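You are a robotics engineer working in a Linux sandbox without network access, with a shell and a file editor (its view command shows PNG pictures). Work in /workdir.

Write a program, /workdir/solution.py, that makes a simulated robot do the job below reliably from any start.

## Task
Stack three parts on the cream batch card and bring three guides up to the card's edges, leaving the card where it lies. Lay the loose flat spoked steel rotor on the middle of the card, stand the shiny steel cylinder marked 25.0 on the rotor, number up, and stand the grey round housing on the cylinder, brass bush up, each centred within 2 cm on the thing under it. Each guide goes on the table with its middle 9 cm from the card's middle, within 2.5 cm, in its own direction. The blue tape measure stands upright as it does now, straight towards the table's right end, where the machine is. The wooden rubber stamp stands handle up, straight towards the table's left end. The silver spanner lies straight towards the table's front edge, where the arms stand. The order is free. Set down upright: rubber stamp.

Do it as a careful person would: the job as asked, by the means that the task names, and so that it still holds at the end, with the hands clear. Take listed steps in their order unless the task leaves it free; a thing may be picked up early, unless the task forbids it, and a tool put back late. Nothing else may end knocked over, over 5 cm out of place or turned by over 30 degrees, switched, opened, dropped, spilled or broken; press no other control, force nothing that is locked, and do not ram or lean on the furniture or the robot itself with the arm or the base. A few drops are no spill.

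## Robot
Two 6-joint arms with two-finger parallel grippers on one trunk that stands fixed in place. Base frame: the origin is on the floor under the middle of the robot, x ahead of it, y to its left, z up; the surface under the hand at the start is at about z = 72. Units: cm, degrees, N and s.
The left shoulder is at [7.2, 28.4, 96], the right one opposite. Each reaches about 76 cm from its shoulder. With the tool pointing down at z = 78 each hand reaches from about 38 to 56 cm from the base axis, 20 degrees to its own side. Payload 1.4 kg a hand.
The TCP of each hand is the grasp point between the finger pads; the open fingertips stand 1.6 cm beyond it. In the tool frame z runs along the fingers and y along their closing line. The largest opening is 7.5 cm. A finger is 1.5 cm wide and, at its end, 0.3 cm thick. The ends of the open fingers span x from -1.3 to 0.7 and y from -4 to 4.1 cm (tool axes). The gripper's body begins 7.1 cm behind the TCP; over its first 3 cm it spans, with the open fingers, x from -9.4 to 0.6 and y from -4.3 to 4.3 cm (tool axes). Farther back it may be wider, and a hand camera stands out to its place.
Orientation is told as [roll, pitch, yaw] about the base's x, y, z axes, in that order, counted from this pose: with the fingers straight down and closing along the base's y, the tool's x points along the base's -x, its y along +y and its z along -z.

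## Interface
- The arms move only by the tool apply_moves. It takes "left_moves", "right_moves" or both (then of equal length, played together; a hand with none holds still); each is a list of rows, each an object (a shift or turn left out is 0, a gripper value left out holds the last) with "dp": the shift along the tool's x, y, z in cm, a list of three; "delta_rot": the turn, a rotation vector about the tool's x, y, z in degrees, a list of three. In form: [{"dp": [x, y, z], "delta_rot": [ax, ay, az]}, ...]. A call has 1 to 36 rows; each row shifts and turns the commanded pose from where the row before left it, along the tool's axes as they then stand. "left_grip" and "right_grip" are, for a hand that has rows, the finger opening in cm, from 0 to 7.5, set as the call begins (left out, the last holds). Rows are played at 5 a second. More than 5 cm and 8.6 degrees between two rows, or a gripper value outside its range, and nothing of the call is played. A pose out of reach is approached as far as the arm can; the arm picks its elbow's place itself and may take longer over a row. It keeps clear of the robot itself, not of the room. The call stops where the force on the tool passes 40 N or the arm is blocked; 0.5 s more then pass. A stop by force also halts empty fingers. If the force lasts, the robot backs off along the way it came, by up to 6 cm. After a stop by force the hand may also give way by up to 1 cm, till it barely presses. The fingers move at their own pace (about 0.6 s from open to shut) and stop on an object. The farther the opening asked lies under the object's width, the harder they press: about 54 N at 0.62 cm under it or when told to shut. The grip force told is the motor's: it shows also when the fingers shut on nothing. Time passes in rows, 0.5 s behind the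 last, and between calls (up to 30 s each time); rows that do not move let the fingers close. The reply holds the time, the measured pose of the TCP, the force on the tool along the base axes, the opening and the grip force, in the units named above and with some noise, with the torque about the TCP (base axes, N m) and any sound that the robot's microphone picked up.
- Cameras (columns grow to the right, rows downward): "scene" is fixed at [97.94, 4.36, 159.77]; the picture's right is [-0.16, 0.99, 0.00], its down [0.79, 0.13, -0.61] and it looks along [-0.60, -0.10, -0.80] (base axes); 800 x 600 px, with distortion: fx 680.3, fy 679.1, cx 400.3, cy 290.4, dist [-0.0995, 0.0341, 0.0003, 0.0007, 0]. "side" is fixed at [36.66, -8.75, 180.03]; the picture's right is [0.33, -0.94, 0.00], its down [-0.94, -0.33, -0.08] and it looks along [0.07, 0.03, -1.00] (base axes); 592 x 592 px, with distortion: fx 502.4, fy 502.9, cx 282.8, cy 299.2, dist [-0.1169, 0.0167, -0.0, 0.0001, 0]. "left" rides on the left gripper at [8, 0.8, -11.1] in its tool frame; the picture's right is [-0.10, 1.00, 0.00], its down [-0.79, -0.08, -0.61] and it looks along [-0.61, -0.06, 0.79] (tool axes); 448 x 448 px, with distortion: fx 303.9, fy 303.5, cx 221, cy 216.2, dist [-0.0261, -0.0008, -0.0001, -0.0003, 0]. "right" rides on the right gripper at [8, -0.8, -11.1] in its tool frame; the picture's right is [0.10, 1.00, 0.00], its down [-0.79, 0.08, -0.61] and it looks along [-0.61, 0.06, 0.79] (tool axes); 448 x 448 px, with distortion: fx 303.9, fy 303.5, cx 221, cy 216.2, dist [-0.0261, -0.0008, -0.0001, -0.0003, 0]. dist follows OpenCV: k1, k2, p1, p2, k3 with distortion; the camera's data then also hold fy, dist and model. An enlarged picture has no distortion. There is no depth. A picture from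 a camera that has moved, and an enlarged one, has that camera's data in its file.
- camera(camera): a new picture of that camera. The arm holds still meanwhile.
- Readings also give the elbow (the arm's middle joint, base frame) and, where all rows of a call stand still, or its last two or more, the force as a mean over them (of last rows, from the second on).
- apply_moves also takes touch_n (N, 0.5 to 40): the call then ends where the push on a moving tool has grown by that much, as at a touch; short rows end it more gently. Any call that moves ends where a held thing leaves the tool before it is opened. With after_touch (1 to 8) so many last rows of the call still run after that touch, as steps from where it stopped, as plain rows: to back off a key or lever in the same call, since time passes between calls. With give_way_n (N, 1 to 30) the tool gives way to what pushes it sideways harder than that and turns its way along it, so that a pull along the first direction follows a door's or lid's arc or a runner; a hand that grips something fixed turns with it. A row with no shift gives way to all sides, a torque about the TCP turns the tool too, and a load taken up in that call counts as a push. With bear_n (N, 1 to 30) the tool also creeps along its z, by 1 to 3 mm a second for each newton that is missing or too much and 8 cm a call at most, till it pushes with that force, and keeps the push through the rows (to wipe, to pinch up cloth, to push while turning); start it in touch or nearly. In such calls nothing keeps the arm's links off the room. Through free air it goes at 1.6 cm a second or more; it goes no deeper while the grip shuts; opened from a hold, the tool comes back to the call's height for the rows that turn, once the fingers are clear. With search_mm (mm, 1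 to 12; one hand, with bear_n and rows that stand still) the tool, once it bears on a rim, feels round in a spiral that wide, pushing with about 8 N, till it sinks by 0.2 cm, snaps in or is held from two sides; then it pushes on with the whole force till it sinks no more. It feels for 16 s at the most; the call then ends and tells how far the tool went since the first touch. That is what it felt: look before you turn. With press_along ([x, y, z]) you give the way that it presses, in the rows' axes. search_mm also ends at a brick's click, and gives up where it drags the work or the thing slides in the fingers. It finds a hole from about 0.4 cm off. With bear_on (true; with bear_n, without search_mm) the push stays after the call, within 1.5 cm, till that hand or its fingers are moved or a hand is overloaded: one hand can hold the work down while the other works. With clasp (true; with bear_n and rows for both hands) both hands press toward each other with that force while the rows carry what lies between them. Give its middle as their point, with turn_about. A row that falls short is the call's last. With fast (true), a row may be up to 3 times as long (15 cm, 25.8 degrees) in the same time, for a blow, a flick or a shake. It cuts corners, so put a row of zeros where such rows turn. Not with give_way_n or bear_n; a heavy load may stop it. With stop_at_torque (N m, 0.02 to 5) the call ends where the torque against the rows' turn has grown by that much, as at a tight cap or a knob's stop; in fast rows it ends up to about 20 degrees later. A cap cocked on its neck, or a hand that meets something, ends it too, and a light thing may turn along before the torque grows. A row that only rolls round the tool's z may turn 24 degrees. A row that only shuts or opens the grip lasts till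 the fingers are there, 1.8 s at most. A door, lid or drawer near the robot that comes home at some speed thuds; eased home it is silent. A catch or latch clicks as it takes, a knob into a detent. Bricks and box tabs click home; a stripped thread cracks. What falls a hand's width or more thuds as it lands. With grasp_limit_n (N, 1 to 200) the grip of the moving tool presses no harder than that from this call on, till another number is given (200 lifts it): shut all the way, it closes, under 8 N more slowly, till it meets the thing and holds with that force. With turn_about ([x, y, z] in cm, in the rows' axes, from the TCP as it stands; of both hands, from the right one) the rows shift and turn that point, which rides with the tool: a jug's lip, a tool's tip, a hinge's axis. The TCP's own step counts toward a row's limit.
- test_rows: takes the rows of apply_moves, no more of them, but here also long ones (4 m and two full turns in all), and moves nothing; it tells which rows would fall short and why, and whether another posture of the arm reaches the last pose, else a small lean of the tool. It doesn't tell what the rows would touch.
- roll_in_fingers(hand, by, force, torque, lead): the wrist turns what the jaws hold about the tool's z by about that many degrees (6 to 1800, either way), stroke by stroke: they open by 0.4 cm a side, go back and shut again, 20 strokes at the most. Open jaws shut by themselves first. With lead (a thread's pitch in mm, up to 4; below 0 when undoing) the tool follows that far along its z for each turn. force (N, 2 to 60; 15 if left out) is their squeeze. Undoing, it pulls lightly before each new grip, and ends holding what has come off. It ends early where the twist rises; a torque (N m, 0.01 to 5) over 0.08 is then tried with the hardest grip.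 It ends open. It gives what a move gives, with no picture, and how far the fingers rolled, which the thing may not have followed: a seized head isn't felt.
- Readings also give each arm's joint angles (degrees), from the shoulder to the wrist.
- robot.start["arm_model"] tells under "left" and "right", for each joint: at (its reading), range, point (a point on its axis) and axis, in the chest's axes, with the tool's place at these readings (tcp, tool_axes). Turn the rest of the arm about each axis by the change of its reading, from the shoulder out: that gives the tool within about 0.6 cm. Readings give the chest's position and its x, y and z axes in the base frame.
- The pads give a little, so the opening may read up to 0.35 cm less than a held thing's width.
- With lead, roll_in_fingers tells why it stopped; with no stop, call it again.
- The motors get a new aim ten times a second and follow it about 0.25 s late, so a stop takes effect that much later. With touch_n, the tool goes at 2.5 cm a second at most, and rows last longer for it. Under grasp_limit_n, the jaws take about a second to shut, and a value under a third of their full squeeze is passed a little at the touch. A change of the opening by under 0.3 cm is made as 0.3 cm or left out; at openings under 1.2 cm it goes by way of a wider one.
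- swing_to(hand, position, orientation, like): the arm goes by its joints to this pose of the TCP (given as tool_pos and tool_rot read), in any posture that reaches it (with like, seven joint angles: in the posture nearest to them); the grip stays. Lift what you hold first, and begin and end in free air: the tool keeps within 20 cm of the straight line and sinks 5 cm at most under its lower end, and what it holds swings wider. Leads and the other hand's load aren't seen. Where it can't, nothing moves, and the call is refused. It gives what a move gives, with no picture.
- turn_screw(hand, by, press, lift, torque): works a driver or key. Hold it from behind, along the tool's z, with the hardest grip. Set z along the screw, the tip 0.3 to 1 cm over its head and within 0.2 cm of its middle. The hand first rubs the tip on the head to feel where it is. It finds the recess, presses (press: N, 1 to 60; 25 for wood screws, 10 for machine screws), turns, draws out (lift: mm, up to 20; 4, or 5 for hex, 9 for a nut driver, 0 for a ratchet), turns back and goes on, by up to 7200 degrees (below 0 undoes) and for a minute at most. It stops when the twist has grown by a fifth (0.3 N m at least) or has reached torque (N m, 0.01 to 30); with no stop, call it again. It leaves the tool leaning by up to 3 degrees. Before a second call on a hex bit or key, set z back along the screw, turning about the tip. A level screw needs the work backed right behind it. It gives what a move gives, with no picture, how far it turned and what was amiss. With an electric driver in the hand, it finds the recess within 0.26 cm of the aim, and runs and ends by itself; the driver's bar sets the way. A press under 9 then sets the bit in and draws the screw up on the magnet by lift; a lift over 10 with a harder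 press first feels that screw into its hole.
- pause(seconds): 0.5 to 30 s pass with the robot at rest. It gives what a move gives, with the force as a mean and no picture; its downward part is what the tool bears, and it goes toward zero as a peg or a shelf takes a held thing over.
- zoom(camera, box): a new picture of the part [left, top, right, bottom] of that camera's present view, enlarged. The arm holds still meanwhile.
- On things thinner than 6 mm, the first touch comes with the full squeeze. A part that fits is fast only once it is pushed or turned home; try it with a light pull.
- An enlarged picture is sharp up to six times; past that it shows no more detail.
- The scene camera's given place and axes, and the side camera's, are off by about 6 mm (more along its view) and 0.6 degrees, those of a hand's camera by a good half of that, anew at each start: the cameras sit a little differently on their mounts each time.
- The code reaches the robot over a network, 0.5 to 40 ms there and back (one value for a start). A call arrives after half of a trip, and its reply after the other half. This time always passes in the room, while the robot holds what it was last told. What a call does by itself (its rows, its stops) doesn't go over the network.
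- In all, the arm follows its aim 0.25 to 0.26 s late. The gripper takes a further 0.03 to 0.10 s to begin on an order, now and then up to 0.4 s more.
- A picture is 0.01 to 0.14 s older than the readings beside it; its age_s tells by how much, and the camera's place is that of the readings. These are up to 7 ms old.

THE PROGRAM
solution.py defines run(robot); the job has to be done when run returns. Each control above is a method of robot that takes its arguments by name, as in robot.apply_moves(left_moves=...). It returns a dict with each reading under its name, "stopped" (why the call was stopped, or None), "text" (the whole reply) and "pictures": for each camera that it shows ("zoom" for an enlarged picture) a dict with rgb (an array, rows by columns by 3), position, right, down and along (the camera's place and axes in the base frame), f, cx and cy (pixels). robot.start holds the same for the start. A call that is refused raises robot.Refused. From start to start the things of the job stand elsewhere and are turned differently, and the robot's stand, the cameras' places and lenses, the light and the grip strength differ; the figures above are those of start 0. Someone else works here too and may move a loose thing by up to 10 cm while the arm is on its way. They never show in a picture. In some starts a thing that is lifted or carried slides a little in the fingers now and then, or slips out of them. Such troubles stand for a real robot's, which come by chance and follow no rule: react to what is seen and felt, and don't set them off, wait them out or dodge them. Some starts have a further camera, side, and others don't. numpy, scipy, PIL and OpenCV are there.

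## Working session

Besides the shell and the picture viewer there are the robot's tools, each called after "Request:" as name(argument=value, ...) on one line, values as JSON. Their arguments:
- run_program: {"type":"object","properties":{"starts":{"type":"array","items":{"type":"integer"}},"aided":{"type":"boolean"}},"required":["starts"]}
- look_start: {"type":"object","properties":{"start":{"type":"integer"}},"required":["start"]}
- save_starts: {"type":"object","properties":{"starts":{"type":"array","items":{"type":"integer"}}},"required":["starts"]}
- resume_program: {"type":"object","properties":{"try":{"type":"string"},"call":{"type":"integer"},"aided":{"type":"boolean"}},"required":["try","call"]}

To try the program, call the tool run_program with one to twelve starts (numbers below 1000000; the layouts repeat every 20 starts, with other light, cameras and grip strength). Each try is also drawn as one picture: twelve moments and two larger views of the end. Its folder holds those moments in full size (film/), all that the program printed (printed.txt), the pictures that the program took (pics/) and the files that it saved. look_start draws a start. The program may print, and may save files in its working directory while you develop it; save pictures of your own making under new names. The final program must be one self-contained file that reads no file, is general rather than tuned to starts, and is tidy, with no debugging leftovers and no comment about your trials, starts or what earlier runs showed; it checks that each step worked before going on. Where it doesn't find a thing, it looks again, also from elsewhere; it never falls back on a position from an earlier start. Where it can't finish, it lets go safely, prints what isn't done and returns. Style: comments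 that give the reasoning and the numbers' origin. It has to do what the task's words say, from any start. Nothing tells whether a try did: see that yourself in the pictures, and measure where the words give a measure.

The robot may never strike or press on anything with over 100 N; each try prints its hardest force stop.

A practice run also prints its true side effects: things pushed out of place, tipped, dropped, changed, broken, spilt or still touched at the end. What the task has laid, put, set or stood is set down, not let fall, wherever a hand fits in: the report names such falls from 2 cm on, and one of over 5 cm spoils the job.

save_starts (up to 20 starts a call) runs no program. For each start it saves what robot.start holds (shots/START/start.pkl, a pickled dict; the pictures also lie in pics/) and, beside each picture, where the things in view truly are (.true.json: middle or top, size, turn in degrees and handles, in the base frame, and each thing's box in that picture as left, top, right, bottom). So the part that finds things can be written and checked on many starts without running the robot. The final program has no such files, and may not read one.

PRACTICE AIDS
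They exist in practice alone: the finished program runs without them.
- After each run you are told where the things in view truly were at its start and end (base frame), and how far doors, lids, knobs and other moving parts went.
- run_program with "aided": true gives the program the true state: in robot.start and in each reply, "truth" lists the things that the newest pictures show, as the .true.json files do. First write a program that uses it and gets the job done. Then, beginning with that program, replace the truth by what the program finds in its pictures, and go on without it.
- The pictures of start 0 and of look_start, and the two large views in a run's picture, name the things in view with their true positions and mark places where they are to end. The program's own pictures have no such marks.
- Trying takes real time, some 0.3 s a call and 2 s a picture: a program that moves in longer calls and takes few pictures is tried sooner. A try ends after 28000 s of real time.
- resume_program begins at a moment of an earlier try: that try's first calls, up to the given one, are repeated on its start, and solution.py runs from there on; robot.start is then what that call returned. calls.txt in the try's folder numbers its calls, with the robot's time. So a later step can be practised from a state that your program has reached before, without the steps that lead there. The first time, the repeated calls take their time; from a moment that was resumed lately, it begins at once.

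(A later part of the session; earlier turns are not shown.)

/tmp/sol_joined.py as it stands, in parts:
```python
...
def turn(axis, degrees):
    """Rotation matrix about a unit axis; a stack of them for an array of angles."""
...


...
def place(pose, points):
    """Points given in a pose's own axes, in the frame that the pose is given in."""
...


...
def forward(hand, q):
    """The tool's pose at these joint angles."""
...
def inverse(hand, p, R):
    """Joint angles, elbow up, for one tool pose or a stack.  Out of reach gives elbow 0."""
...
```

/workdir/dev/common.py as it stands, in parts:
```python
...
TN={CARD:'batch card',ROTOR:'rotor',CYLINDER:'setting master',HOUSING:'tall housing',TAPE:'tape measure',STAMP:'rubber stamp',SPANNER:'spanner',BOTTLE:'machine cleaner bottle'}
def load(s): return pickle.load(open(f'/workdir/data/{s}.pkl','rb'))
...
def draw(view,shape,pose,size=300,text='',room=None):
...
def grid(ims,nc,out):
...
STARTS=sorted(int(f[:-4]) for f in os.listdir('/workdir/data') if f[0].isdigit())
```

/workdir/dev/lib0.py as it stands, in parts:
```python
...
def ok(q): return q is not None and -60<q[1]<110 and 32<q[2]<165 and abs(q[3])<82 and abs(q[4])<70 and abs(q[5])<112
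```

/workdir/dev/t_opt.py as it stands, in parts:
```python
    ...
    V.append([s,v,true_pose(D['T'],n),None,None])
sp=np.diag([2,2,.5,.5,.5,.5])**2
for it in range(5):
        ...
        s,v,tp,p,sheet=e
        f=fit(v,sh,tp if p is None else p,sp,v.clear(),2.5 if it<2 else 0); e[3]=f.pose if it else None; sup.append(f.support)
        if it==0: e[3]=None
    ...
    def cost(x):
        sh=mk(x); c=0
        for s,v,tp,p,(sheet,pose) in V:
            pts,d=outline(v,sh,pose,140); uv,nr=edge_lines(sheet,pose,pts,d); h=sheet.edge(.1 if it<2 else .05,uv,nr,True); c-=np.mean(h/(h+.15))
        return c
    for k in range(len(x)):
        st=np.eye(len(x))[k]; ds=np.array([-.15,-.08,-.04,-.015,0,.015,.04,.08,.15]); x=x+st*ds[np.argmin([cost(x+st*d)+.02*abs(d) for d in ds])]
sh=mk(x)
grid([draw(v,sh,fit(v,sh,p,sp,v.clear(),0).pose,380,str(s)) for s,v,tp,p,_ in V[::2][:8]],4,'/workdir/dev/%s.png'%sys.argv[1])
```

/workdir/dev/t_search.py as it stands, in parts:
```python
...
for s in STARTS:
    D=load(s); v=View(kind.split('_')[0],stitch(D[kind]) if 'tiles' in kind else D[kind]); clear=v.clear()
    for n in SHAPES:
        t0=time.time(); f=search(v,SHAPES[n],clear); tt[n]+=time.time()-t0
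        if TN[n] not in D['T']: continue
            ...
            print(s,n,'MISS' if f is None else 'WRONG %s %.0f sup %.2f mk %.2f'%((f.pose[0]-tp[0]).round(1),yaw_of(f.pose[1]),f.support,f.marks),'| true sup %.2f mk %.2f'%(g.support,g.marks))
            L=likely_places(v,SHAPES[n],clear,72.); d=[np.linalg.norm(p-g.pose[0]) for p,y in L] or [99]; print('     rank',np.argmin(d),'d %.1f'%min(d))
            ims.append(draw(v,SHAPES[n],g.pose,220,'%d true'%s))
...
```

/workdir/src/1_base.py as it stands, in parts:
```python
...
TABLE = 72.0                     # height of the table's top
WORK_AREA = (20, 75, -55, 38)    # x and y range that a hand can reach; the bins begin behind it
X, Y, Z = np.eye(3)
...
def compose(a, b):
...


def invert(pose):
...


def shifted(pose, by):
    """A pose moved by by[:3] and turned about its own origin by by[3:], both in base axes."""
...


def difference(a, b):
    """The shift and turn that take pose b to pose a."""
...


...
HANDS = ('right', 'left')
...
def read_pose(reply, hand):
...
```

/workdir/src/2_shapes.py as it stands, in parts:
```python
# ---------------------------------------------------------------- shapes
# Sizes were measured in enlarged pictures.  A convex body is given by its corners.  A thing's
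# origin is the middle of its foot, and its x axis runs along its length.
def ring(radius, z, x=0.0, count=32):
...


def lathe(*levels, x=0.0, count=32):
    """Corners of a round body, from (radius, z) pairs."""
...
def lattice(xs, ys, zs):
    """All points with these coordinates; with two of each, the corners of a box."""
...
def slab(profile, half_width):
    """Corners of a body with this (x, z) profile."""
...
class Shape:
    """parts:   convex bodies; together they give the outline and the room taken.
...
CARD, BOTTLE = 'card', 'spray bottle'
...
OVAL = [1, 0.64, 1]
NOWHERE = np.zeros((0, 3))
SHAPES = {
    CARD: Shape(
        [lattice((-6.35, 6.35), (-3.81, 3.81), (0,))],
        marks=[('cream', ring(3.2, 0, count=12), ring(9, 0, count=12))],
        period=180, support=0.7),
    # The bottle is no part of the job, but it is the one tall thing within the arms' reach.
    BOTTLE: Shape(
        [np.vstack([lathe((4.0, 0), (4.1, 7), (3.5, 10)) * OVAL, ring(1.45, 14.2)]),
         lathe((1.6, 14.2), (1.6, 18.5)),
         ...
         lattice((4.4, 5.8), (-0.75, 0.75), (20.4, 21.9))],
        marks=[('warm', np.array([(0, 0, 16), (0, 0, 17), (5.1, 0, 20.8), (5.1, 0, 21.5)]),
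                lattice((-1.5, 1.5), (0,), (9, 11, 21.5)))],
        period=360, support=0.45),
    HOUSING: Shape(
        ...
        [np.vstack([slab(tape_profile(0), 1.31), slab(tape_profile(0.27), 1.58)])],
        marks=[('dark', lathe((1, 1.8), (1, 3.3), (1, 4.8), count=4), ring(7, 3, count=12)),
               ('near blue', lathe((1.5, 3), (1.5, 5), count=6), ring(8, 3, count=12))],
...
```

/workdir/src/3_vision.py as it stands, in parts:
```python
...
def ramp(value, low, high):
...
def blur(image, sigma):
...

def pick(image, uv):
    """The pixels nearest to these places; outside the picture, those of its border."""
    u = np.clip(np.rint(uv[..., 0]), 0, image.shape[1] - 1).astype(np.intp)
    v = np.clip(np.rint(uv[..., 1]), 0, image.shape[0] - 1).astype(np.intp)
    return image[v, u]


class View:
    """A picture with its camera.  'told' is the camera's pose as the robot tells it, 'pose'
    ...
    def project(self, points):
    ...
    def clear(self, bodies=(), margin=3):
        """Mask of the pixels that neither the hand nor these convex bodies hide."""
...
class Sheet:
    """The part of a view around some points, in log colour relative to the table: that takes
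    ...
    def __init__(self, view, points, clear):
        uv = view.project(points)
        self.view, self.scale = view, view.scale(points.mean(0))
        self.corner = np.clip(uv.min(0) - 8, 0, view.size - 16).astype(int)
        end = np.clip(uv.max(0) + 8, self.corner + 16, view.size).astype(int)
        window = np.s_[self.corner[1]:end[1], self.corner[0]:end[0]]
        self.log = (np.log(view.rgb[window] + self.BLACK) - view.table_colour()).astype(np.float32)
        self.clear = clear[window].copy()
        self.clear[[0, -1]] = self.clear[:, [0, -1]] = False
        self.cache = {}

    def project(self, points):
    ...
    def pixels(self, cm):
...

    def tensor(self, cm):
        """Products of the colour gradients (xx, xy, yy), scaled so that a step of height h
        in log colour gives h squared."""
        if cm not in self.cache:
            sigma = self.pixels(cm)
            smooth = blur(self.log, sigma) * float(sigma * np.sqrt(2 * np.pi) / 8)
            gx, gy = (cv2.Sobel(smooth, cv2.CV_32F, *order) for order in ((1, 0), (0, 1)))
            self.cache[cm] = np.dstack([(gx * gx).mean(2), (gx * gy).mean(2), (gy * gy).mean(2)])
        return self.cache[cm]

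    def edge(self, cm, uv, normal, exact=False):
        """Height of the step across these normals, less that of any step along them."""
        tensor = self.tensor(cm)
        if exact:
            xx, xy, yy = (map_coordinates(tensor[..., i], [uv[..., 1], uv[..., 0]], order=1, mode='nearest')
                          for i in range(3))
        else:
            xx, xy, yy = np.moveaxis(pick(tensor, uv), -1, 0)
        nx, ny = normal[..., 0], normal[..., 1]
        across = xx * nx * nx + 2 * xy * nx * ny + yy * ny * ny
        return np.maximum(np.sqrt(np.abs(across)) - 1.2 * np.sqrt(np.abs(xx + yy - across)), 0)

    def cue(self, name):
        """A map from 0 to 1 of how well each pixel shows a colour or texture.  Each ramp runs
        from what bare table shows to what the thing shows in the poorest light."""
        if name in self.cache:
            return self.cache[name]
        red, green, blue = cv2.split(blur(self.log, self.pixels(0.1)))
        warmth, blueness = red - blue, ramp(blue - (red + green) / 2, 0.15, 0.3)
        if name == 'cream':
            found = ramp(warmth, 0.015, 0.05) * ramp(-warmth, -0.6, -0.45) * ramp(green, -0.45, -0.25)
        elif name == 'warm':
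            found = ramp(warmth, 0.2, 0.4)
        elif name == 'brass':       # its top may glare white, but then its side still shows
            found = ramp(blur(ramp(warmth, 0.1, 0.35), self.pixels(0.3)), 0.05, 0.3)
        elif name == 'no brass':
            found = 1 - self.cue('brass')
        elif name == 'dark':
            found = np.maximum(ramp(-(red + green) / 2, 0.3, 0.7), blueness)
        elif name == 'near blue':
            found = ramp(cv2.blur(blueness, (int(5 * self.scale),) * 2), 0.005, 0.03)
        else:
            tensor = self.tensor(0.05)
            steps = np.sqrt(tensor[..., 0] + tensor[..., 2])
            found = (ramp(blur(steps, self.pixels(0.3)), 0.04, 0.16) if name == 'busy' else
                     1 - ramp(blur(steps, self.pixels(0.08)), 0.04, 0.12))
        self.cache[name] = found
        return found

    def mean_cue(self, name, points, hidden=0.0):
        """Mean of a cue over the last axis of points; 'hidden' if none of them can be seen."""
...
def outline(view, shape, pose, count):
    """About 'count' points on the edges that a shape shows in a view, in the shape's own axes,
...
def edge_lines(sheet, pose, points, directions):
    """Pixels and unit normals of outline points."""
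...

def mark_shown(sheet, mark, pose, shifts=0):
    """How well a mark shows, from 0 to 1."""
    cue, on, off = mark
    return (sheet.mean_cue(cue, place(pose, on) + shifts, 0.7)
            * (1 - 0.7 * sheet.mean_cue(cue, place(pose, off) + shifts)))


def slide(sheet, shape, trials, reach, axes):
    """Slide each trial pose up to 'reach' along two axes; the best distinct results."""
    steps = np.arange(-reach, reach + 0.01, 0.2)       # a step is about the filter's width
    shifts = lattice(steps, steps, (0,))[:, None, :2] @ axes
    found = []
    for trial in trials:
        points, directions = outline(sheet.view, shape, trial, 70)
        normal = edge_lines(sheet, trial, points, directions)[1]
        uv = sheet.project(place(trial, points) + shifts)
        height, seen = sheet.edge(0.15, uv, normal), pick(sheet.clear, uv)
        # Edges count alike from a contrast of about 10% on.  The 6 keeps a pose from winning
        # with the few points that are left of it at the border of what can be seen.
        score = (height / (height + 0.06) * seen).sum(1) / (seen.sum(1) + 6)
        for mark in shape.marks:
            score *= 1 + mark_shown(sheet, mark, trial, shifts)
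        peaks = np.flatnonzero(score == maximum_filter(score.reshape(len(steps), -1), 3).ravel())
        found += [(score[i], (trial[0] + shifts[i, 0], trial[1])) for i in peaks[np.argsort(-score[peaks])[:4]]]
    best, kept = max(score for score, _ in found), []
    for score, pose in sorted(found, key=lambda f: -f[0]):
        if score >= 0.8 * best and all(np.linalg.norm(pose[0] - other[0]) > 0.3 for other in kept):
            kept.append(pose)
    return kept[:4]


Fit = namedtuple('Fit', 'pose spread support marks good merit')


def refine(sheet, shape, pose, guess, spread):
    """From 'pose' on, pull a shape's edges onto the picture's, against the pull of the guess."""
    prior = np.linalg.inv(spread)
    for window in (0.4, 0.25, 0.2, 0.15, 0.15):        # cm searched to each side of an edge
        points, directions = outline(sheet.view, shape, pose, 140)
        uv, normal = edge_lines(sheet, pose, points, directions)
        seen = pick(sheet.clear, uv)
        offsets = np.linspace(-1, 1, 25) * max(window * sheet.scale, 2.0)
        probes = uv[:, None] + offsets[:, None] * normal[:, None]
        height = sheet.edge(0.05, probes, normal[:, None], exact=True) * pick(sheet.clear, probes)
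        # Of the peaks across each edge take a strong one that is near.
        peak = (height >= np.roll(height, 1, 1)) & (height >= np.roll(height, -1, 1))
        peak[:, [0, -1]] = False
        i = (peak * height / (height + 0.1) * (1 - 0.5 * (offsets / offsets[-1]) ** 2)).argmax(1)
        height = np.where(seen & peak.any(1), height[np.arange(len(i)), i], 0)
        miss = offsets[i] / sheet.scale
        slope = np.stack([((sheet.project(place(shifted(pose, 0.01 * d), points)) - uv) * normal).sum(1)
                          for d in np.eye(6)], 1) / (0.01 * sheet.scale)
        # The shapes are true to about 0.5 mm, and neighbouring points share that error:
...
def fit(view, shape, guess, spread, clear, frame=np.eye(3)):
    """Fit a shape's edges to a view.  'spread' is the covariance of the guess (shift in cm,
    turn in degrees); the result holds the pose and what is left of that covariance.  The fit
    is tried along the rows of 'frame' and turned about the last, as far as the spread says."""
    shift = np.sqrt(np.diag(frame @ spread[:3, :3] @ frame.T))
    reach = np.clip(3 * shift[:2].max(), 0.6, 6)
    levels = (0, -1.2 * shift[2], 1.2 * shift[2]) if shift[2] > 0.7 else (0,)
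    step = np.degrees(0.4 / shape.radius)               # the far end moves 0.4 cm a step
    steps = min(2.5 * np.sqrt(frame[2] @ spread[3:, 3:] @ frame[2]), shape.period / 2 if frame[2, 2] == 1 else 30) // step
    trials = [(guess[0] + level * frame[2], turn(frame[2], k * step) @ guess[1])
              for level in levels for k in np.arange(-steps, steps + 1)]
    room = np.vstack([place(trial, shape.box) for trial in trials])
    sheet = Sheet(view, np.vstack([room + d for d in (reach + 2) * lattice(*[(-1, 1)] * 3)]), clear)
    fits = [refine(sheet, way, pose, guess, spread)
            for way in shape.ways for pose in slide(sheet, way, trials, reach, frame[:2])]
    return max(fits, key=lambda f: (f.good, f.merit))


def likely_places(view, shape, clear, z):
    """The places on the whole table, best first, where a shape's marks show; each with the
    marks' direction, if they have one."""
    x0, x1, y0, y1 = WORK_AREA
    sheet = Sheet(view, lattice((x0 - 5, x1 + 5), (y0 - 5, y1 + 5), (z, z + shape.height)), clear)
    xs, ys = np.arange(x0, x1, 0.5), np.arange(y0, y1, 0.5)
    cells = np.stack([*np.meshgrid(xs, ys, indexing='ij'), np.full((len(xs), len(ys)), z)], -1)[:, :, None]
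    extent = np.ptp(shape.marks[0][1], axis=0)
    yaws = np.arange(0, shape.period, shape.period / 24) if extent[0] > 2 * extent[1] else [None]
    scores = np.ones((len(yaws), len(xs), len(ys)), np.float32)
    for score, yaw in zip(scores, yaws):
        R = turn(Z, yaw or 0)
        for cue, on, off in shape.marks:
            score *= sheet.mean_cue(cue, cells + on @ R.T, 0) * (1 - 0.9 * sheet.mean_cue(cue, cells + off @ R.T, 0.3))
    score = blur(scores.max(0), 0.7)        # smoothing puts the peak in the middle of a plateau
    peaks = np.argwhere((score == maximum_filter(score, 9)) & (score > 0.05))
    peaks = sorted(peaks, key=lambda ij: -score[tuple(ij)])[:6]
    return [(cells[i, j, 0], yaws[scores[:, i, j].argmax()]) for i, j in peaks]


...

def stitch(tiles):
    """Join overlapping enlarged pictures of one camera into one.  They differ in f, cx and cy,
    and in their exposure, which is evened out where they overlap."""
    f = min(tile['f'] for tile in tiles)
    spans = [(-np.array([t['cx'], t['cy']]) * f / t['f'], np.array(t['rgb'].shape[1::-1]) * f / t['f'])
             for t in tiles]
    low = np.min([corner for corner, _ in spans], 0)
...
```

```bash
cd /workdir; python3 - <<'E'
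s=open('/workdir/src/3_vision.py').read()
a=s.index('def slide('); b=s.index('Fit = namedtuple')
s=s[:a]+'''def slide(sheet, shape, trials, reach, axes):
    """Slide each trial pose up to 'reach' along two axes; scores and poses of the local bests."""
    steps = np.arange(-reach, reach + 0.01, 0.2)       # a step is about the filter's width
    shifts = lattice(steps, steps, (0,))[:, None, :2] @ axes
    found = []
    for trial in trials:
        points, directions = outline(sheet.view, shape, trial, 70)
        normal = edge_lines(sheet, trial, points, directions)[1]
        uv = sheet.project(place(trial, points) + shifts)
        height, seen = sheet.edge(0.15, uv, normal), pick(sheet.clear, uv)
        # Edges count alike from a contrast of about 10% on.  The 6 keeps a pose from winning
        # with the few points that are left of it at the border of what can be seen.
        score = (height / (height + 0.06) * seen).sum(1) / (seen.sum(1) + 6)
        peaks = np.flatnonzero(score == maximum_filter(score.reshape(len(steps), -1), 3).ravel())
        peaks = peaks[np.argsort(-score[peaks])[:12]]
        marks = np.min([np.ones(len(peaks))] + [mark_shown(sheet, m, trial, shifts[peaks]) for m in shape.marks], 0)
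        found += [(score[i] * (0.5 + mark), (trial[0] + shifts[i, 0], trial[1])) for i, mark in zip(peaks, marks)]
    return found


def best_apart(found, apart, share, count):
    """Of scored poses the best few that lie apart and reach a share of the top score."""
    top, kept = max((score for score, _ in found), default=0), []
    for score, pose in sorted(found, key=lambda f: -f[0]):
        if len(kept) == count or score < share * top:
            break
        if all(np.linalg.norm(pose[0] - other[0]) > apart for other in kept):
            kept.append(pose)
    return kept


'''+s[b:]
s=s.replace('''    fits = [refine(sheet, way, pose, guess, spread)
            for way in shape.ways for pose in slide(sheet, way, trials, reach, frame[:2])]
''','''    fits = [refine(sheet, way, pose, guess, spread) for way in shape.ways
            for pose in best_apart(slide(sheet, way, trials, reach, frame[:2]), 0.3, 0.75, 4)]
''')
a=s.index('def likely_places'); b=s.index('def stitch')
s=s[:a]+'''def likely_places(sheet, shape, z):
    """The places on the whole table where a shape's marks show, each with the yaws to try."""
    x0, x1, y0, y1 = WORK_AREA
    xs, ys = np.arange(x0, x1, 0.5), np.arange(y0, y1, 0.5)
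    cells = np.stack([*np.meshgrid(xs, ys, indexing='ij'), np.full((len(xs), len(ys)), z)], -1)[:, :, None]
    cue, on, _ = shape.marks[0]
    off_axis = np.hypot(on[:, 0], on[:, 1])
    alive = sheet.mean_cue(cue, cells + on[off_axis < off_axis.min() + 0.7]) > 0.1
    directed = np.ptp(on[:, 0]) > 2 * np.ptp(on[:, 1])
    yaws = np.arange(0, shape.period, shape.period / 24) if directed else [0]
    scores = np.zeros((len(yaws), len(xs), len(ys)), np.float32)
    for score, yaw in zip(scores, yaws):
        score[alive] = np.prod([mark_shown(sheet, mark, (np.zeros(3), turn(Z, yaw)), cells[alive], 0)
                                for mark in shape.marks], 0)
    score = blur(scores.max(0), 0.7)        # smoothing puts the peak in the middle of a plateau
    peaks = np.argwhere((score == maximum_filter(score, 5)) & (score > max(0.05, 0.15 * score.max())))
    step = np.degrees(0.5 / shape.radius)
    turns = np.arange(-2, 3) * step if directed else np.arange(0, max(shape.period, 1), step)
    peaks = sorted(peaks, key=lambda ij: -score[tuple(ij)])[:200 // len(turns)]
    return [(cells[i, j, 0], yaws[scores[:, i, j].argmax()] + turns) for i, j in peaks]


def search(view, shape, clear, z=TABLE):
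    """The best fit of a shape that stands anywhere on the table, or None."""
    x0, x1, y0, y1 = WORK_AREA
    sheet = Sheet(view, lattice((x0 - 5, x1 + 5), (y0 - 5, y1 + 5), (z, z + shape.height)), clear)
    reach = min(1 + 0.25 * shape.height, 2.6)          # the marks of a tall thing place it less well
    found = [result for p, yaws in likely_places(sheet, shape, z)
             for result in slide(sheet, shape, [(p, turn(Z, yaw)) for yaw in yaws], reach, np.eye(3)[:2])]
    spread = np.diag([0.4, 0.4, 0.15, 1, 1, 20 / shape.radius]) ** 2
    fits = [fit(view, shape, pose, spread, clear) for pose in best_apart(found, 2, 0.7, 4)]
    return max((f for f in fits if f.good), key=lambda f: f.merit, default=None)


'''+s[b:]
s=s.replace('''def mark_shown(sheet, mark, pose, shifts=0):
    """How well a mark shows, from 0 to 1."""
    cue, on, off = mark
    return (sheet.mean_cue(cue, place(pose, on) + shifts, 0.7)''','''def mark_shown(sheet, mark, pose, shifts=0, hidden=0.7):
    """How well a mark shows, from 0 to 1; 'hidden' where it cannot be seen."""
    cue, on, off = mark
    return (sheet.mean_cue(cue, place(pose, on) + shifts, hidden)''')
open('/workdir/src/3_vision.py','w').write(s)
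s=open('/workdir/dev/t_search.py').read()
s=s.replace("L=likely_places(v,SHAPES[n],clear,72.)","L=likely_places(Sheet(v,lattice((15,80),(-60,43),(72,95)),clear),SHAPES[n],72.)")
open('/workdir/dev/t_search.py','w').write(s)
E
cd dev; python3 t_search.py scene_tiles > o1.txt & python3 t_search.py side_tiles > o2.txt; wait; cat o1.txt; echo; cat o2.txt
```

```text
20 spray bottle MISS | true sup 0.59 mk 0.99
     rank 0 d 1.2
24 spray bottle MISS | true sup 0.48 mk 0.99
     rank 1 d 0.7
26 spray bottle MISS | true sup 0.72 mk 0.88
     rank 0 d 0.7
26 tape measure MISS | true sup 0.83 mk 0.35
     rank 4 d 4.4
27 spray bottle MISS | true sup 0.58 mk 0.99
     rank 0 d 0.5
31 spray bottle WRONG [ 0.2 -0.1 -0. ] 41 sup 0.55 mk 0.99 | true sup 0.53 mk 0.99
     rank 0 d 0.6
31 tape measure WRONG [47.9 25.5  0. ] 0 sup 0.60 mk 0.51 | true sup 0.74 mk 0.68
     rank 0 d 2.6
31 rotor MISS | true sup 0.57 mk 0.95
     rank 0 d 0.3
33 spray bottle MISS | true sup 0.54 mk 0.99
     rank 0 d 0.4
36 card WRONG [ 2.5 41.7  0. ] 1 sup 0.76 mk 0.85 | true sup 0.99 mk 1.00
     rank 0 d 1.3
38 spray bottle MISS | true sup 0.62 mk 0.75
     rank 0 d 1.0
card t 0.54 min [0.87 0.72] med [0.99 0.99]
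spray bottle t 0.47 min [0.48 0.45] med [0.6  0.99]
housing t 0.34 min [0.74 0.75] med [0.86 0.89]
rubber stamp t 0.94 min [0.67 0.89] med [0.87 1.  ]
tape measure t 0.93 min [0.74 0.61] med [0.88 0.83]
rotor t 0.45 min [0.6  0.69] med [0.72 0.98]
cylinder t 0.70 min [0.62 0.38] med [0.85 0.88]
spanner t 1.28 min [0.61 0.59] med [0.75 0.79]

20 spray bottle WRONG [-0.2 -0.4 -0. ] 41 sup 0.54 mk 0.99 | true sup 0.72 mk 0.40
     rank 0 d 1.0
25 card MISS | true sup 0.51 mk 0.98
     rank 1 d 0.7
25 housing MISS | true sup 0.78 mk 0.38
     rank 3 d 0.1
27 rotor MISS | true sup 0.73 mk 0.50
     rank 12 d 0.3
27 cylinder WRONG [ -3.1 -39.5   0. ] -1 sup 0.85 mk 0.62 | true sup 0.73 mk 0.86
     rank 10 d 0.4
28 cylinder WRONG [  1.2 -22.8   0. ] 1 sup 0.91 mk 0.69 | true sup 0.86 mk 0.81
     rank 4 d 0.2
30 spray bottle MISS | true sup 0.66 mk 0.34
     rank 0 d 1.2
31 spray bottle MISS | true sup 0.63 mk 0.50
     rank 1 d 1.4
31 spanner MISS | true sup 0.61 mk 0.63
     rank 3 d 0.8
32 card MISS | true sup 0.09 mk 0.04
     rank 0 d 42.6
32 cylinder MISS | true sup 0.69 mk 0.16
     rank 48 d 7.6
32 spanner MISS | true sup 0.55 mk 0.33
     rank 27 d 0.6
33 spray bottle MISS | true sup 0.70 mk 0.45
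     rank 1 d 1.4
35 spray bottle MISS | true sup 0.75 mk 0.39
     rank 0 d 2.0
36 spray bottle MISS | true sup 0.66 mk 0.39
     rank 0 d 0.9
36 spanner MISS | true sup 0.45 mk 0.39
     rank 11 d 2.0
card t 0.48 min [0.98 0.87] med [0.99 1.  ]
spray bottle t 0.33 min [0.49 0.39] med [0.64 0.54]
housing t 0.25 min [0.86 0.87] med [0.93 0.98]
rubber stamp t 0.55 min [0.73 1.  ] med [0.85 1.  ]
tape measure t 0.63 min [0.7  0.57] med [0.88 0.86]
rotor t 0.39 min [0.63 0.55] med [0.86 0.98]
cylinder t 0.60 min [0.72 0.62] med [0.89 0.86]
spanner t 1.27 min [0.64 0.42] med [0.74 0.62]
```

```bash
cd /workdir; python3 - <<'E'
s=open('/workdir/src/3_vision.py').read()
a=s.index('    def edge(self'); b=s.index('    def cue(self')
s=s[:a]+'''    def edge(self, uv, normal):
        """Height of the step at these pixels."""
        return step_height(*(map_coordinates(layer, [uv[..., 1], uv[..., 0]], order=1, mode='nearest')
                             for layer in self.tensor), normal[..., 0], normal[..., 1])

    def edge_near(self, uv, normal):
        """From 0 to 1, whether a step with about this normal lies within 1 mm of these pixels.
        Steps count alike from a contrast of about 15% on."""
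        if 'near' not in self.cache:
            disc = cv2.getStructuringElement(cv2.MORPH_ELLIPSE, (2 * round(0.04 * self.scale) + 1,) * 2)
            heights = (step_height(*self.tensor, float(np.cos(a)), float(np.sin(a)))
                       for a in np.arange(12) * np.pi / 12)
            self.cache['near'] = [blur(cv2.dilate(h / (h + 0.08), disc), 0.06 * self.scale) for h in heights]
            self.cache['near'] = np.dstack(self.cache['near'])
        direction = np.rint(np.arctan2(normal[:, 1], normal[:, 0]) * 12 / np.pi).astype(int) % 12
        return pick(self.cache['near'], uv, direction)

'''+s[b:]
a=s.index('    def tensor(self'); b=s.index('    def edge(self')
s=s[:a]+s[b:]
s=s.replace('''        self.cache = {}
''','''        # Products of the colour gradients (xx, xy, yy), scaled so that a step of height h gives h squared.
        sigma = self.pixels(0.05)
        smooth = blur(self.log, sigma) * float(sigma * np.sqrt(2 * np.pi) / 8)
        gx, gy = (cv2.Sobel(smooth, cv2.CV_32F, *order) for order in ((1, 0), (0, 1)))
        self.tensor = (gx * gx).mean(2), (gx * gy).mean(2), (gy * gy).mean(2)
        self.cache = {}
''')
s=s.replace('''            tensor = self.tensor(0.05)
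            steps = np.sqrt(tensor[..., 0] + tensor[..., 2])
''','''            steps = np.sqrt(self.tensor[0] + self.tensor[2])
''')
s=s.replace('''def pick(image, uv):''','''def pick(image, uv, *layer):''').replace("    return image[v, u]\n","""    return image[(v, u, *layer)]


def step_height(xx, xy, yy, nx, ny):
    \"\"\"From products of gradients, the step across a normal less any step along it.\"\"\"
    across = xx * (nx * nx) + xy * (2 * nx * ny) + yy * (ny * ny)
    return np.maximum(np.sqrt(np.abs(across)) - 1.2 * np.sqrt(np.abs(xx + yy - across)), 0)
""")
s=s.replace('''        height, seen = sheet.edge(0.15, uv, normal), pick(sheet.clear, uv)
        # Edges count alike from a contrast of about 10% on.  The 6 keeps a pose from winning
        # with the few points that are left of it at the border of what can be seen.
        score = (height / (height + 0.06) * seen).sum(1) / (seen.sum(1) + 6)
''','''        seen = pick(sheet.clear, uv)
        # The 6 keeps a pose from winning with the few points that are left of it at the border
        # of what can be seen.
        score = (sheet.edge_near(uv, normal) * seen).sum(1) / (seen.sum(1) + 6)
''')
s=s.replace("sheet.edge(0.05, probes, normal[:, None], exact=True)","sheet.edge(probes, normal[:, None])")
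s=s.replace("    reach = min(1 + 0.25 * shape.height, 2.6)          # the marks of a tall thing place it less well","    reach = min(0.5 + 0.4 * max(shape.radius, shape.height), 3.4)      # marks place a large thing less well")
s=s.replace("[:200 // len(turns)]","[:max(200 // len(turns), 5)]")
open('/workdir/src/3_vision.py','w').write(s)
s=open('/workdir/src/2_shapes.py').read()
s=s.replace('''        marks=[('warm', np.array([(0, 0, 16), (0, 0, 17), (5.1, 0, 20.8), (5.1, 0, 21.5)]),
                lattice((-1.5, 1.5), (0,), (9, 11, 21.5)))],''','''        marks=[('brass', ring(1.2, 16.3, count=8), lathe((2.5, 9), (5, 13), count=8))],''')
s=s.replace("period=180, support=0.7)","period=180, support=0.75)")
open('/workdir/src/2_shapes.py','w').write(s)
s=open('/workdir/dev/t_opt.py').read()
s=s.replace("M={","""def bottle(x):
    r0,r1,z1,r2,z2,ov,rn,zn,rc,zc,hx0,hz0,hx1,hz1,hx2,hz2,hz3,hw,nx,nw,nz0,nz1=x
    return Shape([np.vstack([lathe((r0,0),(r1,z1),(r2,z2))*[1,ov/4,1],ring(rn,zn)]),lathe((rn,zn),(rn,zc)),lathe((rc,zc),(rc,17.6)),slab([(hx0,hz0),(hx1,hz1),(hx2,hz2),(hx2,hz3)],hw),lattice((hx2,nx),(-nw,nw),(nz0,nz1))],marks=SHAPES[BOTTLE].marks,period=360,support=.3)
M={'bottle':(BOTTLE,bottle,[4,4.1,7,3.5,10,2.56,1.45,14.2,1.6,15.5,-4,17.8,-2.6,22.2,4.4,22.3,19.3,1.15,5.8,.75,20.4,21.9]),""")
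s=s.replace("    D=load(s); v=View","    D=load(s)\n    if TN[n] not in D['zooms']: continue\n    v=View")
s=s.replace("sp,v.clear(),2.5 if it<2 else 0)","sp,v.clear())").replace("sp,v.clear(),0)","sp,v.clear())").replace("np.diag([2,2,.5,.5,.5,.5])","np.diag([1,1,.3,.5,.5,.5])").replace("(-1,9))","(-1,24))")
s=s.replace("h=sheet.edge(.1 if it<2 else .05,uv,nr,True); c-=np.mean(h/(h+.15))","c-=np.mean(sheet.edge_near(uv,nr))").replace("[-.15,-.08,-.04,-.015,0,.015,.04,.08,.15]","[-.4,-.2,-.1,-.04,0,.04,.1,.2,.4]")
open('/workdir/dev/t_opt.py','w').write(s)
E
cd dev; python3 t_search.py scene_tiles > o1.txt & python3 t_opt.py bottle > o2.txt; wait; cat o1.txt; echo; tail -3 o2.txt
```

```text
26 tape measure WRONG [ 0.2  1.8 -0. ] 150 sup 0.62 mk 0.55 | true sup 0.83 mk 0.35
     rank 4 d 4.4
27 cylinder WRONG [ -0.4 -41.1  -0. ] -0 sup 0.61 mk 0.54 | true sup 0.81 mk 0.87
     rank 9 d 0.7
31 tape measure WRONG [47.9 25.5  0. ] 0 sup 0.60 mk 0.51 | true sup 0.76 mk 0.68
     rank 0 d 2.6
36 card WRONG [ 2.5 41.7  0. ] 1 sup 0.76 mk 0.85 | true sup 0.99 mk 1.00
     rank 0 d 1.3
card t 2.27 min [0.87 0.72] med [0.99 0.99]
spray bottle t 2.50 min [0.51 0.41] med [0.6  0.91]
housing t 0.35 min [0.76 0.75] med [0.86 0.89]
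rubber stamp t 1.04 min [0.67 0.89] med [0.88 1.  ]
tape measure t 1.00 min [0.65 0.61] med [0.88 0.82]
rotor t 0.46 min [0.61 0.69] med [0.88 0.99]
cylinder t 0.62 min [0.61 0.38] med [0.85 0.87]
spanner t 2.11 min [0.56 0.61] med [0.69 0.83]

 -2.6  22.12  4.4  22.38 19.66  1.11  5.8   0.75 20.84 22.3 ] 0.713 0.58
4 [ 4.08  4.24  7.6   3.1  10.    2.6   1.31 14.1   1.56 16.14 -4.   18.44
 -2.64 22.08  4.36 22.38 20.06  1.11  5.76  0.75 20.74 22.2 ] 0.742 0.64
```

```bash
cd /workdir; python3 - <<'E'
s=open('/workdir/src/3_vision.py').read()
s=s.replace("""best_apart(found, 2, 0.7, 4)]
    return max((f for f in fits if f.good), key=lambda f: f.merit, default=None)""","""best_apart(found, 2, 0.6, 5)]
    return max((f for f in fits if f.good), key=lambda f: f.support + 0.3 * f.marks, default=None)""")
s=s.replace("found = ramp(cv2.blur(blueness, (int(5 * self.scale),) * 2), 0.005, 0.03)","found = np.sqrt(ramp(cv2.blur(cv2.blur(blueness, box), box), 0.003, 0.12))")
s=s.replace("        elif name == 'near blue':\n","        elif name == 'near blue':\n            box = (int(3 * self.scale) + 1,) * 2\n")
open('/workdir/src/3_vision.py','w').write(s)
s=open('/workdir/src/2_shapes.py').read()
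s=s.replace("lathe((1, 1.8), (1, 3.3), (1, 4.8), count=4), ring(7, 3, count=12))","lathe((1, 1.8), (1, 3.3), (1, 4.8), count=4), NOWHERE)")
a=s.index("        [np.vstack([lathe((4.0, 0)"); b=s.index("        marks=[('brass', ring(1.2")
s=s[:a]+'''        [np.vstack([lathe((4.1, 0), (4.2, 7.6), (3.1, 10)) * OVAL, ring(1.3, 14.1)]),
         lathe((1.3, 14.1), (1.55, 16), (1.55, 17.6)),
         slab([(-4.0, 18.4), (-2.6, 22.1), (4.4, 22.4), (4.4, 20)], 1.1),
         lattice((4.4, 5.8), (-0.75, 0.75), (20.7, 22.2))],
'''+s[b:]
s=s.replace("period=360, support=0.45)","period=360, support=0.5)")
open('/workdir/src/2_shapes.py','w').write(s)
E
sed -i 's/WORK_AREA = (20, 75, -55, 38) /WORK_AREA = (20, 71, -55, 38) /' src/1_base.py
cd dev; cat > t_fing.py <<'E'
from common import *
def mk(x,o=7.5):
    xa,xb,t0,zt,z1,x1,t1,xc,z2,x2,t2,xd,t1b,zb=x
    parts=[]
    for sg in (-1,1):
        def sec(z,xl,xh,t,tl): return [(xl,sg*o/2,z),(xh,sg*o/2,z),(xh,sg*(o/2+t),z),(xl,sg*(o/2+tl),z)]
        A=sec(zt,xa,xb,t0,t0); B=sec(z1,x1,xc,t1,.3); C=sec(z2,x2,xd,t2,.5)
        parts+= [np.array(A+B),np.array(B+C)]
    return Shape(parts,support=.3)
V=[]
for s in range(20):
    st=pickle.load(open(f'/workdir/shots/{s}/start.pkl','rb'))
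    for h in HANDS: V.append([View(h,st['pictures'][h]),read_pose(st,h)])
for s in STARTS:
    st=load(s)['start']
    for h in HANDS: V.append([View(h,st['pictures'][h]),read_pose(st,h)])
for e in V:
    v,tool=e; v.pose=compose(invert(tool),v.told); v.table=np.log([150,150,150.]); v.s=Sheet(v,lattice((-9,1),(-8,8),(-6,3)),v.clear()); v.s.scale=22
x=np.array([-.55,.6,.25,1.6,-1.0,-2.6,.65,.7,-4.5,-6,2.3,.7,0,0]); I=(np.zeros(3),np.eye(3)); sp=np.diag([.35]*3+[.4]*3)**2
for it in range(7):
    sh=mk(x); F=[fit(v,sh,I,sp,v.clear()) for v,_ in V]; d=np.array([difference(f.pose,I) for f in F]); m=np.median(d,0)
    print(x.round(2),'sup',np.mean([f.support for f in F]).round(2),'mean',m.round(2),'sd',d.std(0).round(2))
    P=[shifted(f.pose,-m) for f in F]
    def cost(x):
        sh=mk(x); c=0
        for (v,_),pose in list(zip(V,P))[it%2::2]:
            pts,dd=outline(v,sh,pose,140); uv,nr=edge_lines(v.s,pose,pts,dd); h=v.s.edge(uv,nr); ok=pick(v.s.clear,uv); c-=np.sum(h*ok)/ok.sum()
        return c
    for k in (0,1,2,4,5,6,7,9,10,11)*2:
        st=np.eye(len(x))[k]; ds=np.array([-.25,-.1,-.03,0,.03,.1,.25]); x=x+st*ds[np.argmin([cost(x+st*d)+.02*abs(d) for d in ds])]
print(np.round([f.support for f in F],2)); print(np.sqrt(np.diag(F[0].spread)).round(2))
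grid([draw(V[i][0],sh,F[i].pose,500) for i in (0,1,6,9,30,45)],3,'a.png')
E
python3 t_search.py scene_tiles > o1.txt & python3 t_fing.py > o2.txt; wait; head -n -8 o1.txt; cat o2.txt
```

```text
[-0.55  0.6   0.25  1.6  -1.   -2.6   0.65  0.7  -4.5  -6.    2.3   0.7
  0.    0.  ] sup 0.58 mean [-0.08 -0.02 -0.16  0.    0.11  0.  ] sd [0.27 0.2  0.21 0.05 0.03 0.04]
[-0.62  0.57  0.25  1.6  -1.22 -2.63  0.65  0.67 -4.5  -5.5   2.05  0.64
  0.    0.  ] sup 0.69 mean [ 0.04 -0.03 -0.06  0.03 -0.07 -0.01] sd [0.28 0.21 0.26 0.08 0.04 0.05]
[-0.62  0.54  0.25  1.6  -1.25 -2.5   0.68  0.67 -4.5  -5.    2.08  0.64
  0.    0.  ] sup 0.73 mean [-0.   -0.03  0.    0.03  0.01 -0.01] sd [0.28 0.21 0.27 0.08 0.03 0.05]
[-0.62  0.54  0.28  1.6  -1.22 -2.72  0.65  0.67 -4.5  -4.75  2.08  0.64
  0.    0.  ] sup 0.73 mean [ 0.01 -0.03 -0.03  0.02  0.01 -0.  ] sd [0.29 0.2  0.28 0.09 0.03 0.05]
[-0.56  0.54  0.28  1.6  -1.28 -2.62  0.68  0.67 -4.5  -4.68  2.05  0.67
  0.    0.  ] sup 0.73 mean [-0.02 -0.03  0.04  0.03  0.01 -0.  ] sd [0.29 0.2  0.26 0.09 0.03 0.06]
[-0.63  0.51  0.28  1.6  -1.28 -2.75  0.68  0.67 -4.5  -4.81  2.02  0.67
  0.    0.  ] sup 0.73 mean [ 0.02 -0.03 -0.03  0.02 -0.01 -0.  ] sd [0.29 0.2  0.27 0.09 0.04 0.05]
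[-0.56  0.51  0.28  1.6  -1.28 -2.62  0.68  0.67 -4.5  -4.68  2.02  0.67
  0.    0.  ] sup 0.73 mean [-0.01 -0.03  0.06  0.02  0.01 -0.01] sd [0.29 0.2  0.26 0.09 0.03 0.05]
[0.7  0.72 0.74 0.72 0.71 0.71 0.72 0.75 0.71 0.73 0.73 0.74 0.7  0.71
 0.75 0.73 0.75 0.72 0.71 0.73 0.7  0.73 0.72 0.79 0.73 0.7  0.74 0.74
 0.75 0.73 0.77 0.71 0.74 0.78 0.81 0.73 0.5  0.53 0.78 0.73 0.73 0.75
 0.75 0.75 0.76 0.75 0.73 0.74 0.73 0.72 0.72 0.73 0.77 0.78 0.72 0.72
 0.72 0.72 0.72 0.72 0.71 0.74 0.76 0.71 0.76 0.74 0.71 0.71 0.72 0.77
 0.7  0.7  0.75 0.72 0.73 0.77]
[0.04 0.03 0.07 0.32 0.37 0.37]
```

View /workdir/dev/a.png

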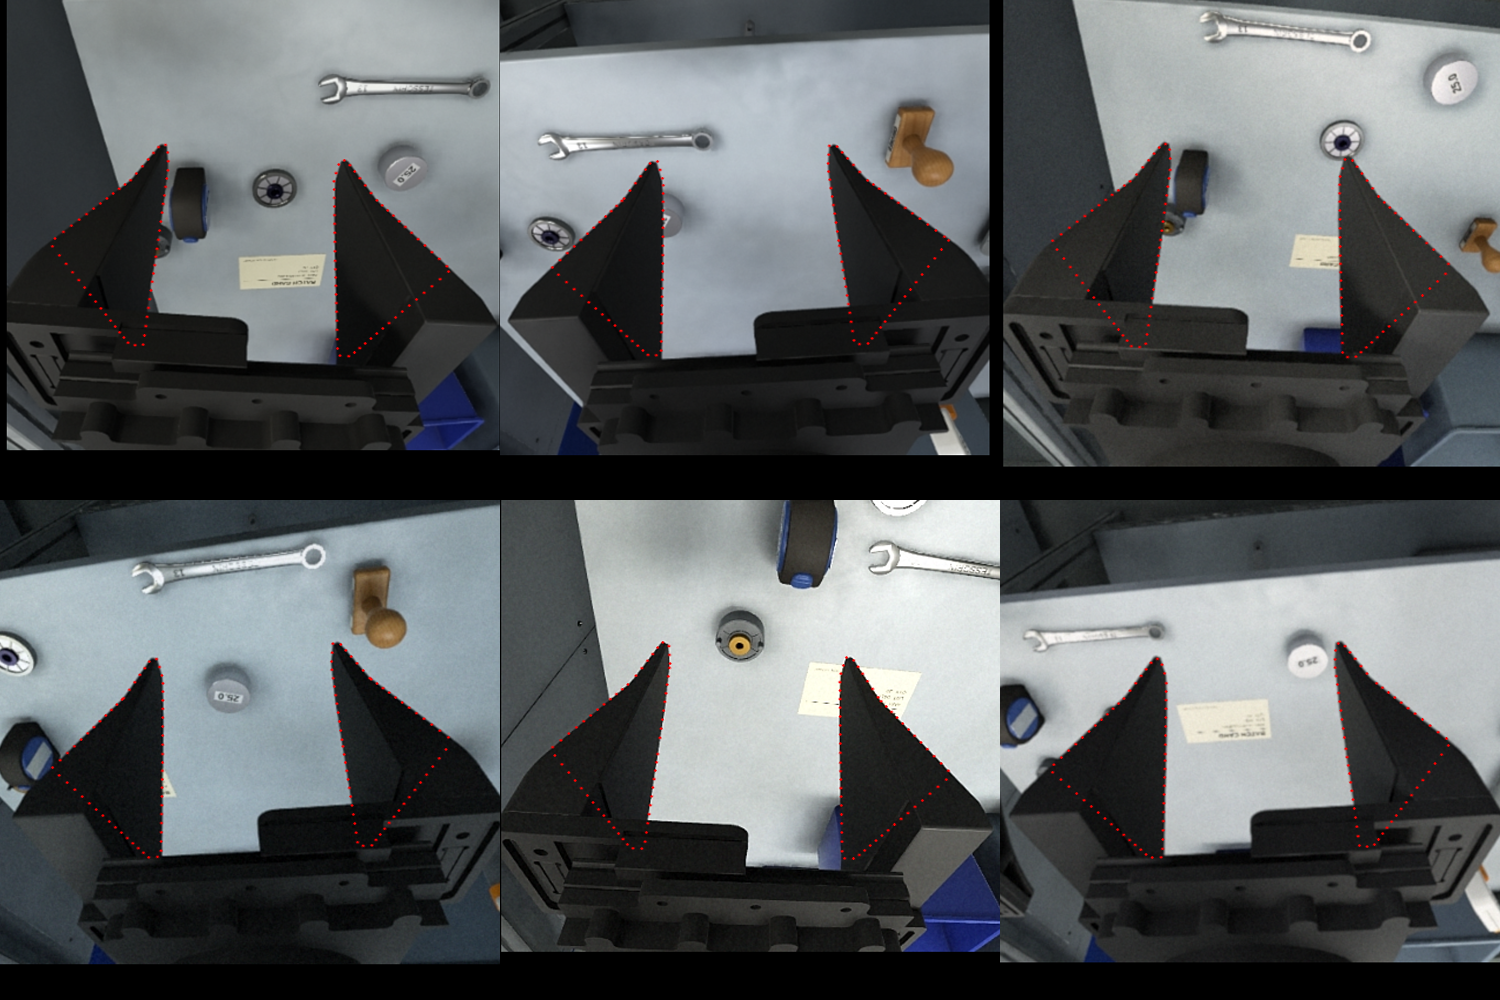

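```bash
cd /workdir/dev; df -h /workdir | tail -1; cat > t.py <<'E'
from common import *
D=load(21); r=D['r']
for k,v in r.items():
    if k not in('text','pictures','truth'): print(k,v)
print(D['scene'].keys(), D['right']['position'],D['right']['along'])
for h in HANDS:
    q=inverse(h,*read_pose(r,h)); print(q.round(2), difference(forward(h,q),read_pose(r,h)).round(4))
m=D['start']['arm_model']['right']; print([(j['at'],j['range']) for j in m['joints']] if 'joints' in m else m)
print([ (round(x,1)) for s in STARTS for x in load(s)['start']['left_tool_pos']])
# platform corners from the scene picture
v=View('scene',D['scene'])
for uv in ((172,157),(701,201),(697,226),(176,184),(683,106)):
    uv=np.array(uv)*800/780; n=cv2.undistortPoints(uv.reshape(1,1,2),np.array([[v.focal[0],0,v.centre[0]],[0,v.focal[1],v.centre[1]],[0,0,1]]),v.dist).ravel(); d=v.pose[1]@[*n,1]
    print([ (v.pose[0]+d*(z-v.pose[0][2])/d[2]).round(1).tolist() for z in (89.3,85,83)])
E
python3 t.py
```

```text
/dev/vda        252G  2.5G   79G   4% /
stopped None
time 5.7
left_tool_pos [20.88, 42.99, 97.83]
left_tool_rot [-0.1, -15.5, 39.3]
left_force [0.4, -1.8, 1.6]
left_wrist_torque [0.02, 0.06, -0.01]
left_opening 7.49
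left_finger_force 0.1
left_joint angles [-41.2, -21.3, 0.0, 121.5, 64.3, 89.4, -1.8]
left_elbow [0.29, 24.98, 120.6]
right_tool_pos [24.21, -31.09, 98.15]
right_tool_rot [0.1, -15.3, 0.0]
right_force [2.4, 1.4, 0.8]
right_wrist_torque [-0.05, -0.03, -0.02]
right_opening 7.49
right_finger_force 0.1
right_joint angles [-3.5, -24.6, 0.0, 122.7, 66.6, 89.0, -3.4]
right_elbow [-3.0, -29.51, 119.99]
left joints allow a turn about the tool's z of [130.0, -130.0]
chest position [-0.01, 0.0, 96.01]
chest axes [[1.0, 0.0, 0.0], [0.0, 1.0, 0.0], [0.0, 0.0, 1.0]]
dict_keys(['position', 'right', 'down', 'along', 'f', 'cx', 'cy', 'fy', 'dist', 'model', 'age_s', 'rgb']) [ 13.55 -31.8  106.68] [ 0.7961  0.0615 -0.6022]
[ -3.55 -24.5  108.88  80.35   1.04  -3.42] [-0.  0. -0.  0.  0.  0.]
[ 41.23 -21.32 107.75  78.08  -0.61   1.86] [-0. -0. -0. -0.  0.  0.]
{'at': [4.99, 26.21, 0.0, 89.05, 64.66, 89.64, 5.01], 'range': [[-148.0, 173.0], [-88.0, 118.0], [0.0, 0.0], [2.0, 175.0], [-88.0, 88.0], [2.0, 178.0], [-118.0, 118.0]], 'point': [[6.0, -30.0, -4.09], [7.99, -29.82, 0.0], [7.99, -29.82, 0.0], [19.61, -28.81, 23.69], [44.23, -26.66, 18.66], [48.18, -26.32, 11.26], [44.24, -26.64, 7.73]], 'axis': [[0.0, 0.0, 1.0], [-0.087, 0.9962, 0.0], [0.0, 0.0, 0.0], [-0.087, 0.9962, 0.0], [-0.087, 0.9962, 0.0], [-0.9962, -0.087, -0.0013], [0.0008, 0.0064, -1.0]], 'slides': [False, False, False, False, False, False, False], 'tcp': [39.85, -26.55, -5.38], 'tool_axes': [[-1.0, 0.0003, -0.0008], [0.0003, 1.0, 0.0064], [0.0008, 0.0064, -1.0]]}
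[27.3, 0.7, 90.8, 33.0, 5.7, 90.8, 26.7, 5.2, 98.1, 26.1, 8.3, 99.3, 27.0, 4.2, 98.6, 32.4, 7.5, 93.7, 30.0, 14.0, 101.7, 27.3, -1.7, 90.8, 27.4, 1.0, 96.4, 27.3, -3.0, 90.8, 27.2, -3.4, 90.8, 27.3, 2.6, 90.8, 32.3, 8.1, 90.8, 27.4, 2.0, 95.7, 27.1, 2.8, 96.9, 27.4, 1.2, 90.8, 31.9, 10.0, 95.3, 27.1, -3.2, 93.4]
[[22.2, -40.9, 89.3], [18.0, -43.4, 85.0], [16.0, -44.6, 83.0]]
[[20.2, 40.1, 89.3], [15.9, 42.1, 85.0], [13.9, 43.1, 83.0]]
[[25.4, 38.8, 89.3], [21.4, 40.8, 85.0], [19.5, 41.7, 83.0]]
[[27.8, -38.3, 89.3], [23.9, -40.7, 85.0], [22.1, -41.8, 83.0]]
[[-1.8, 40.0, 89.3], [-7.4, 42.1, 85.0], [-10.0, 43.1, 83.0]]
```

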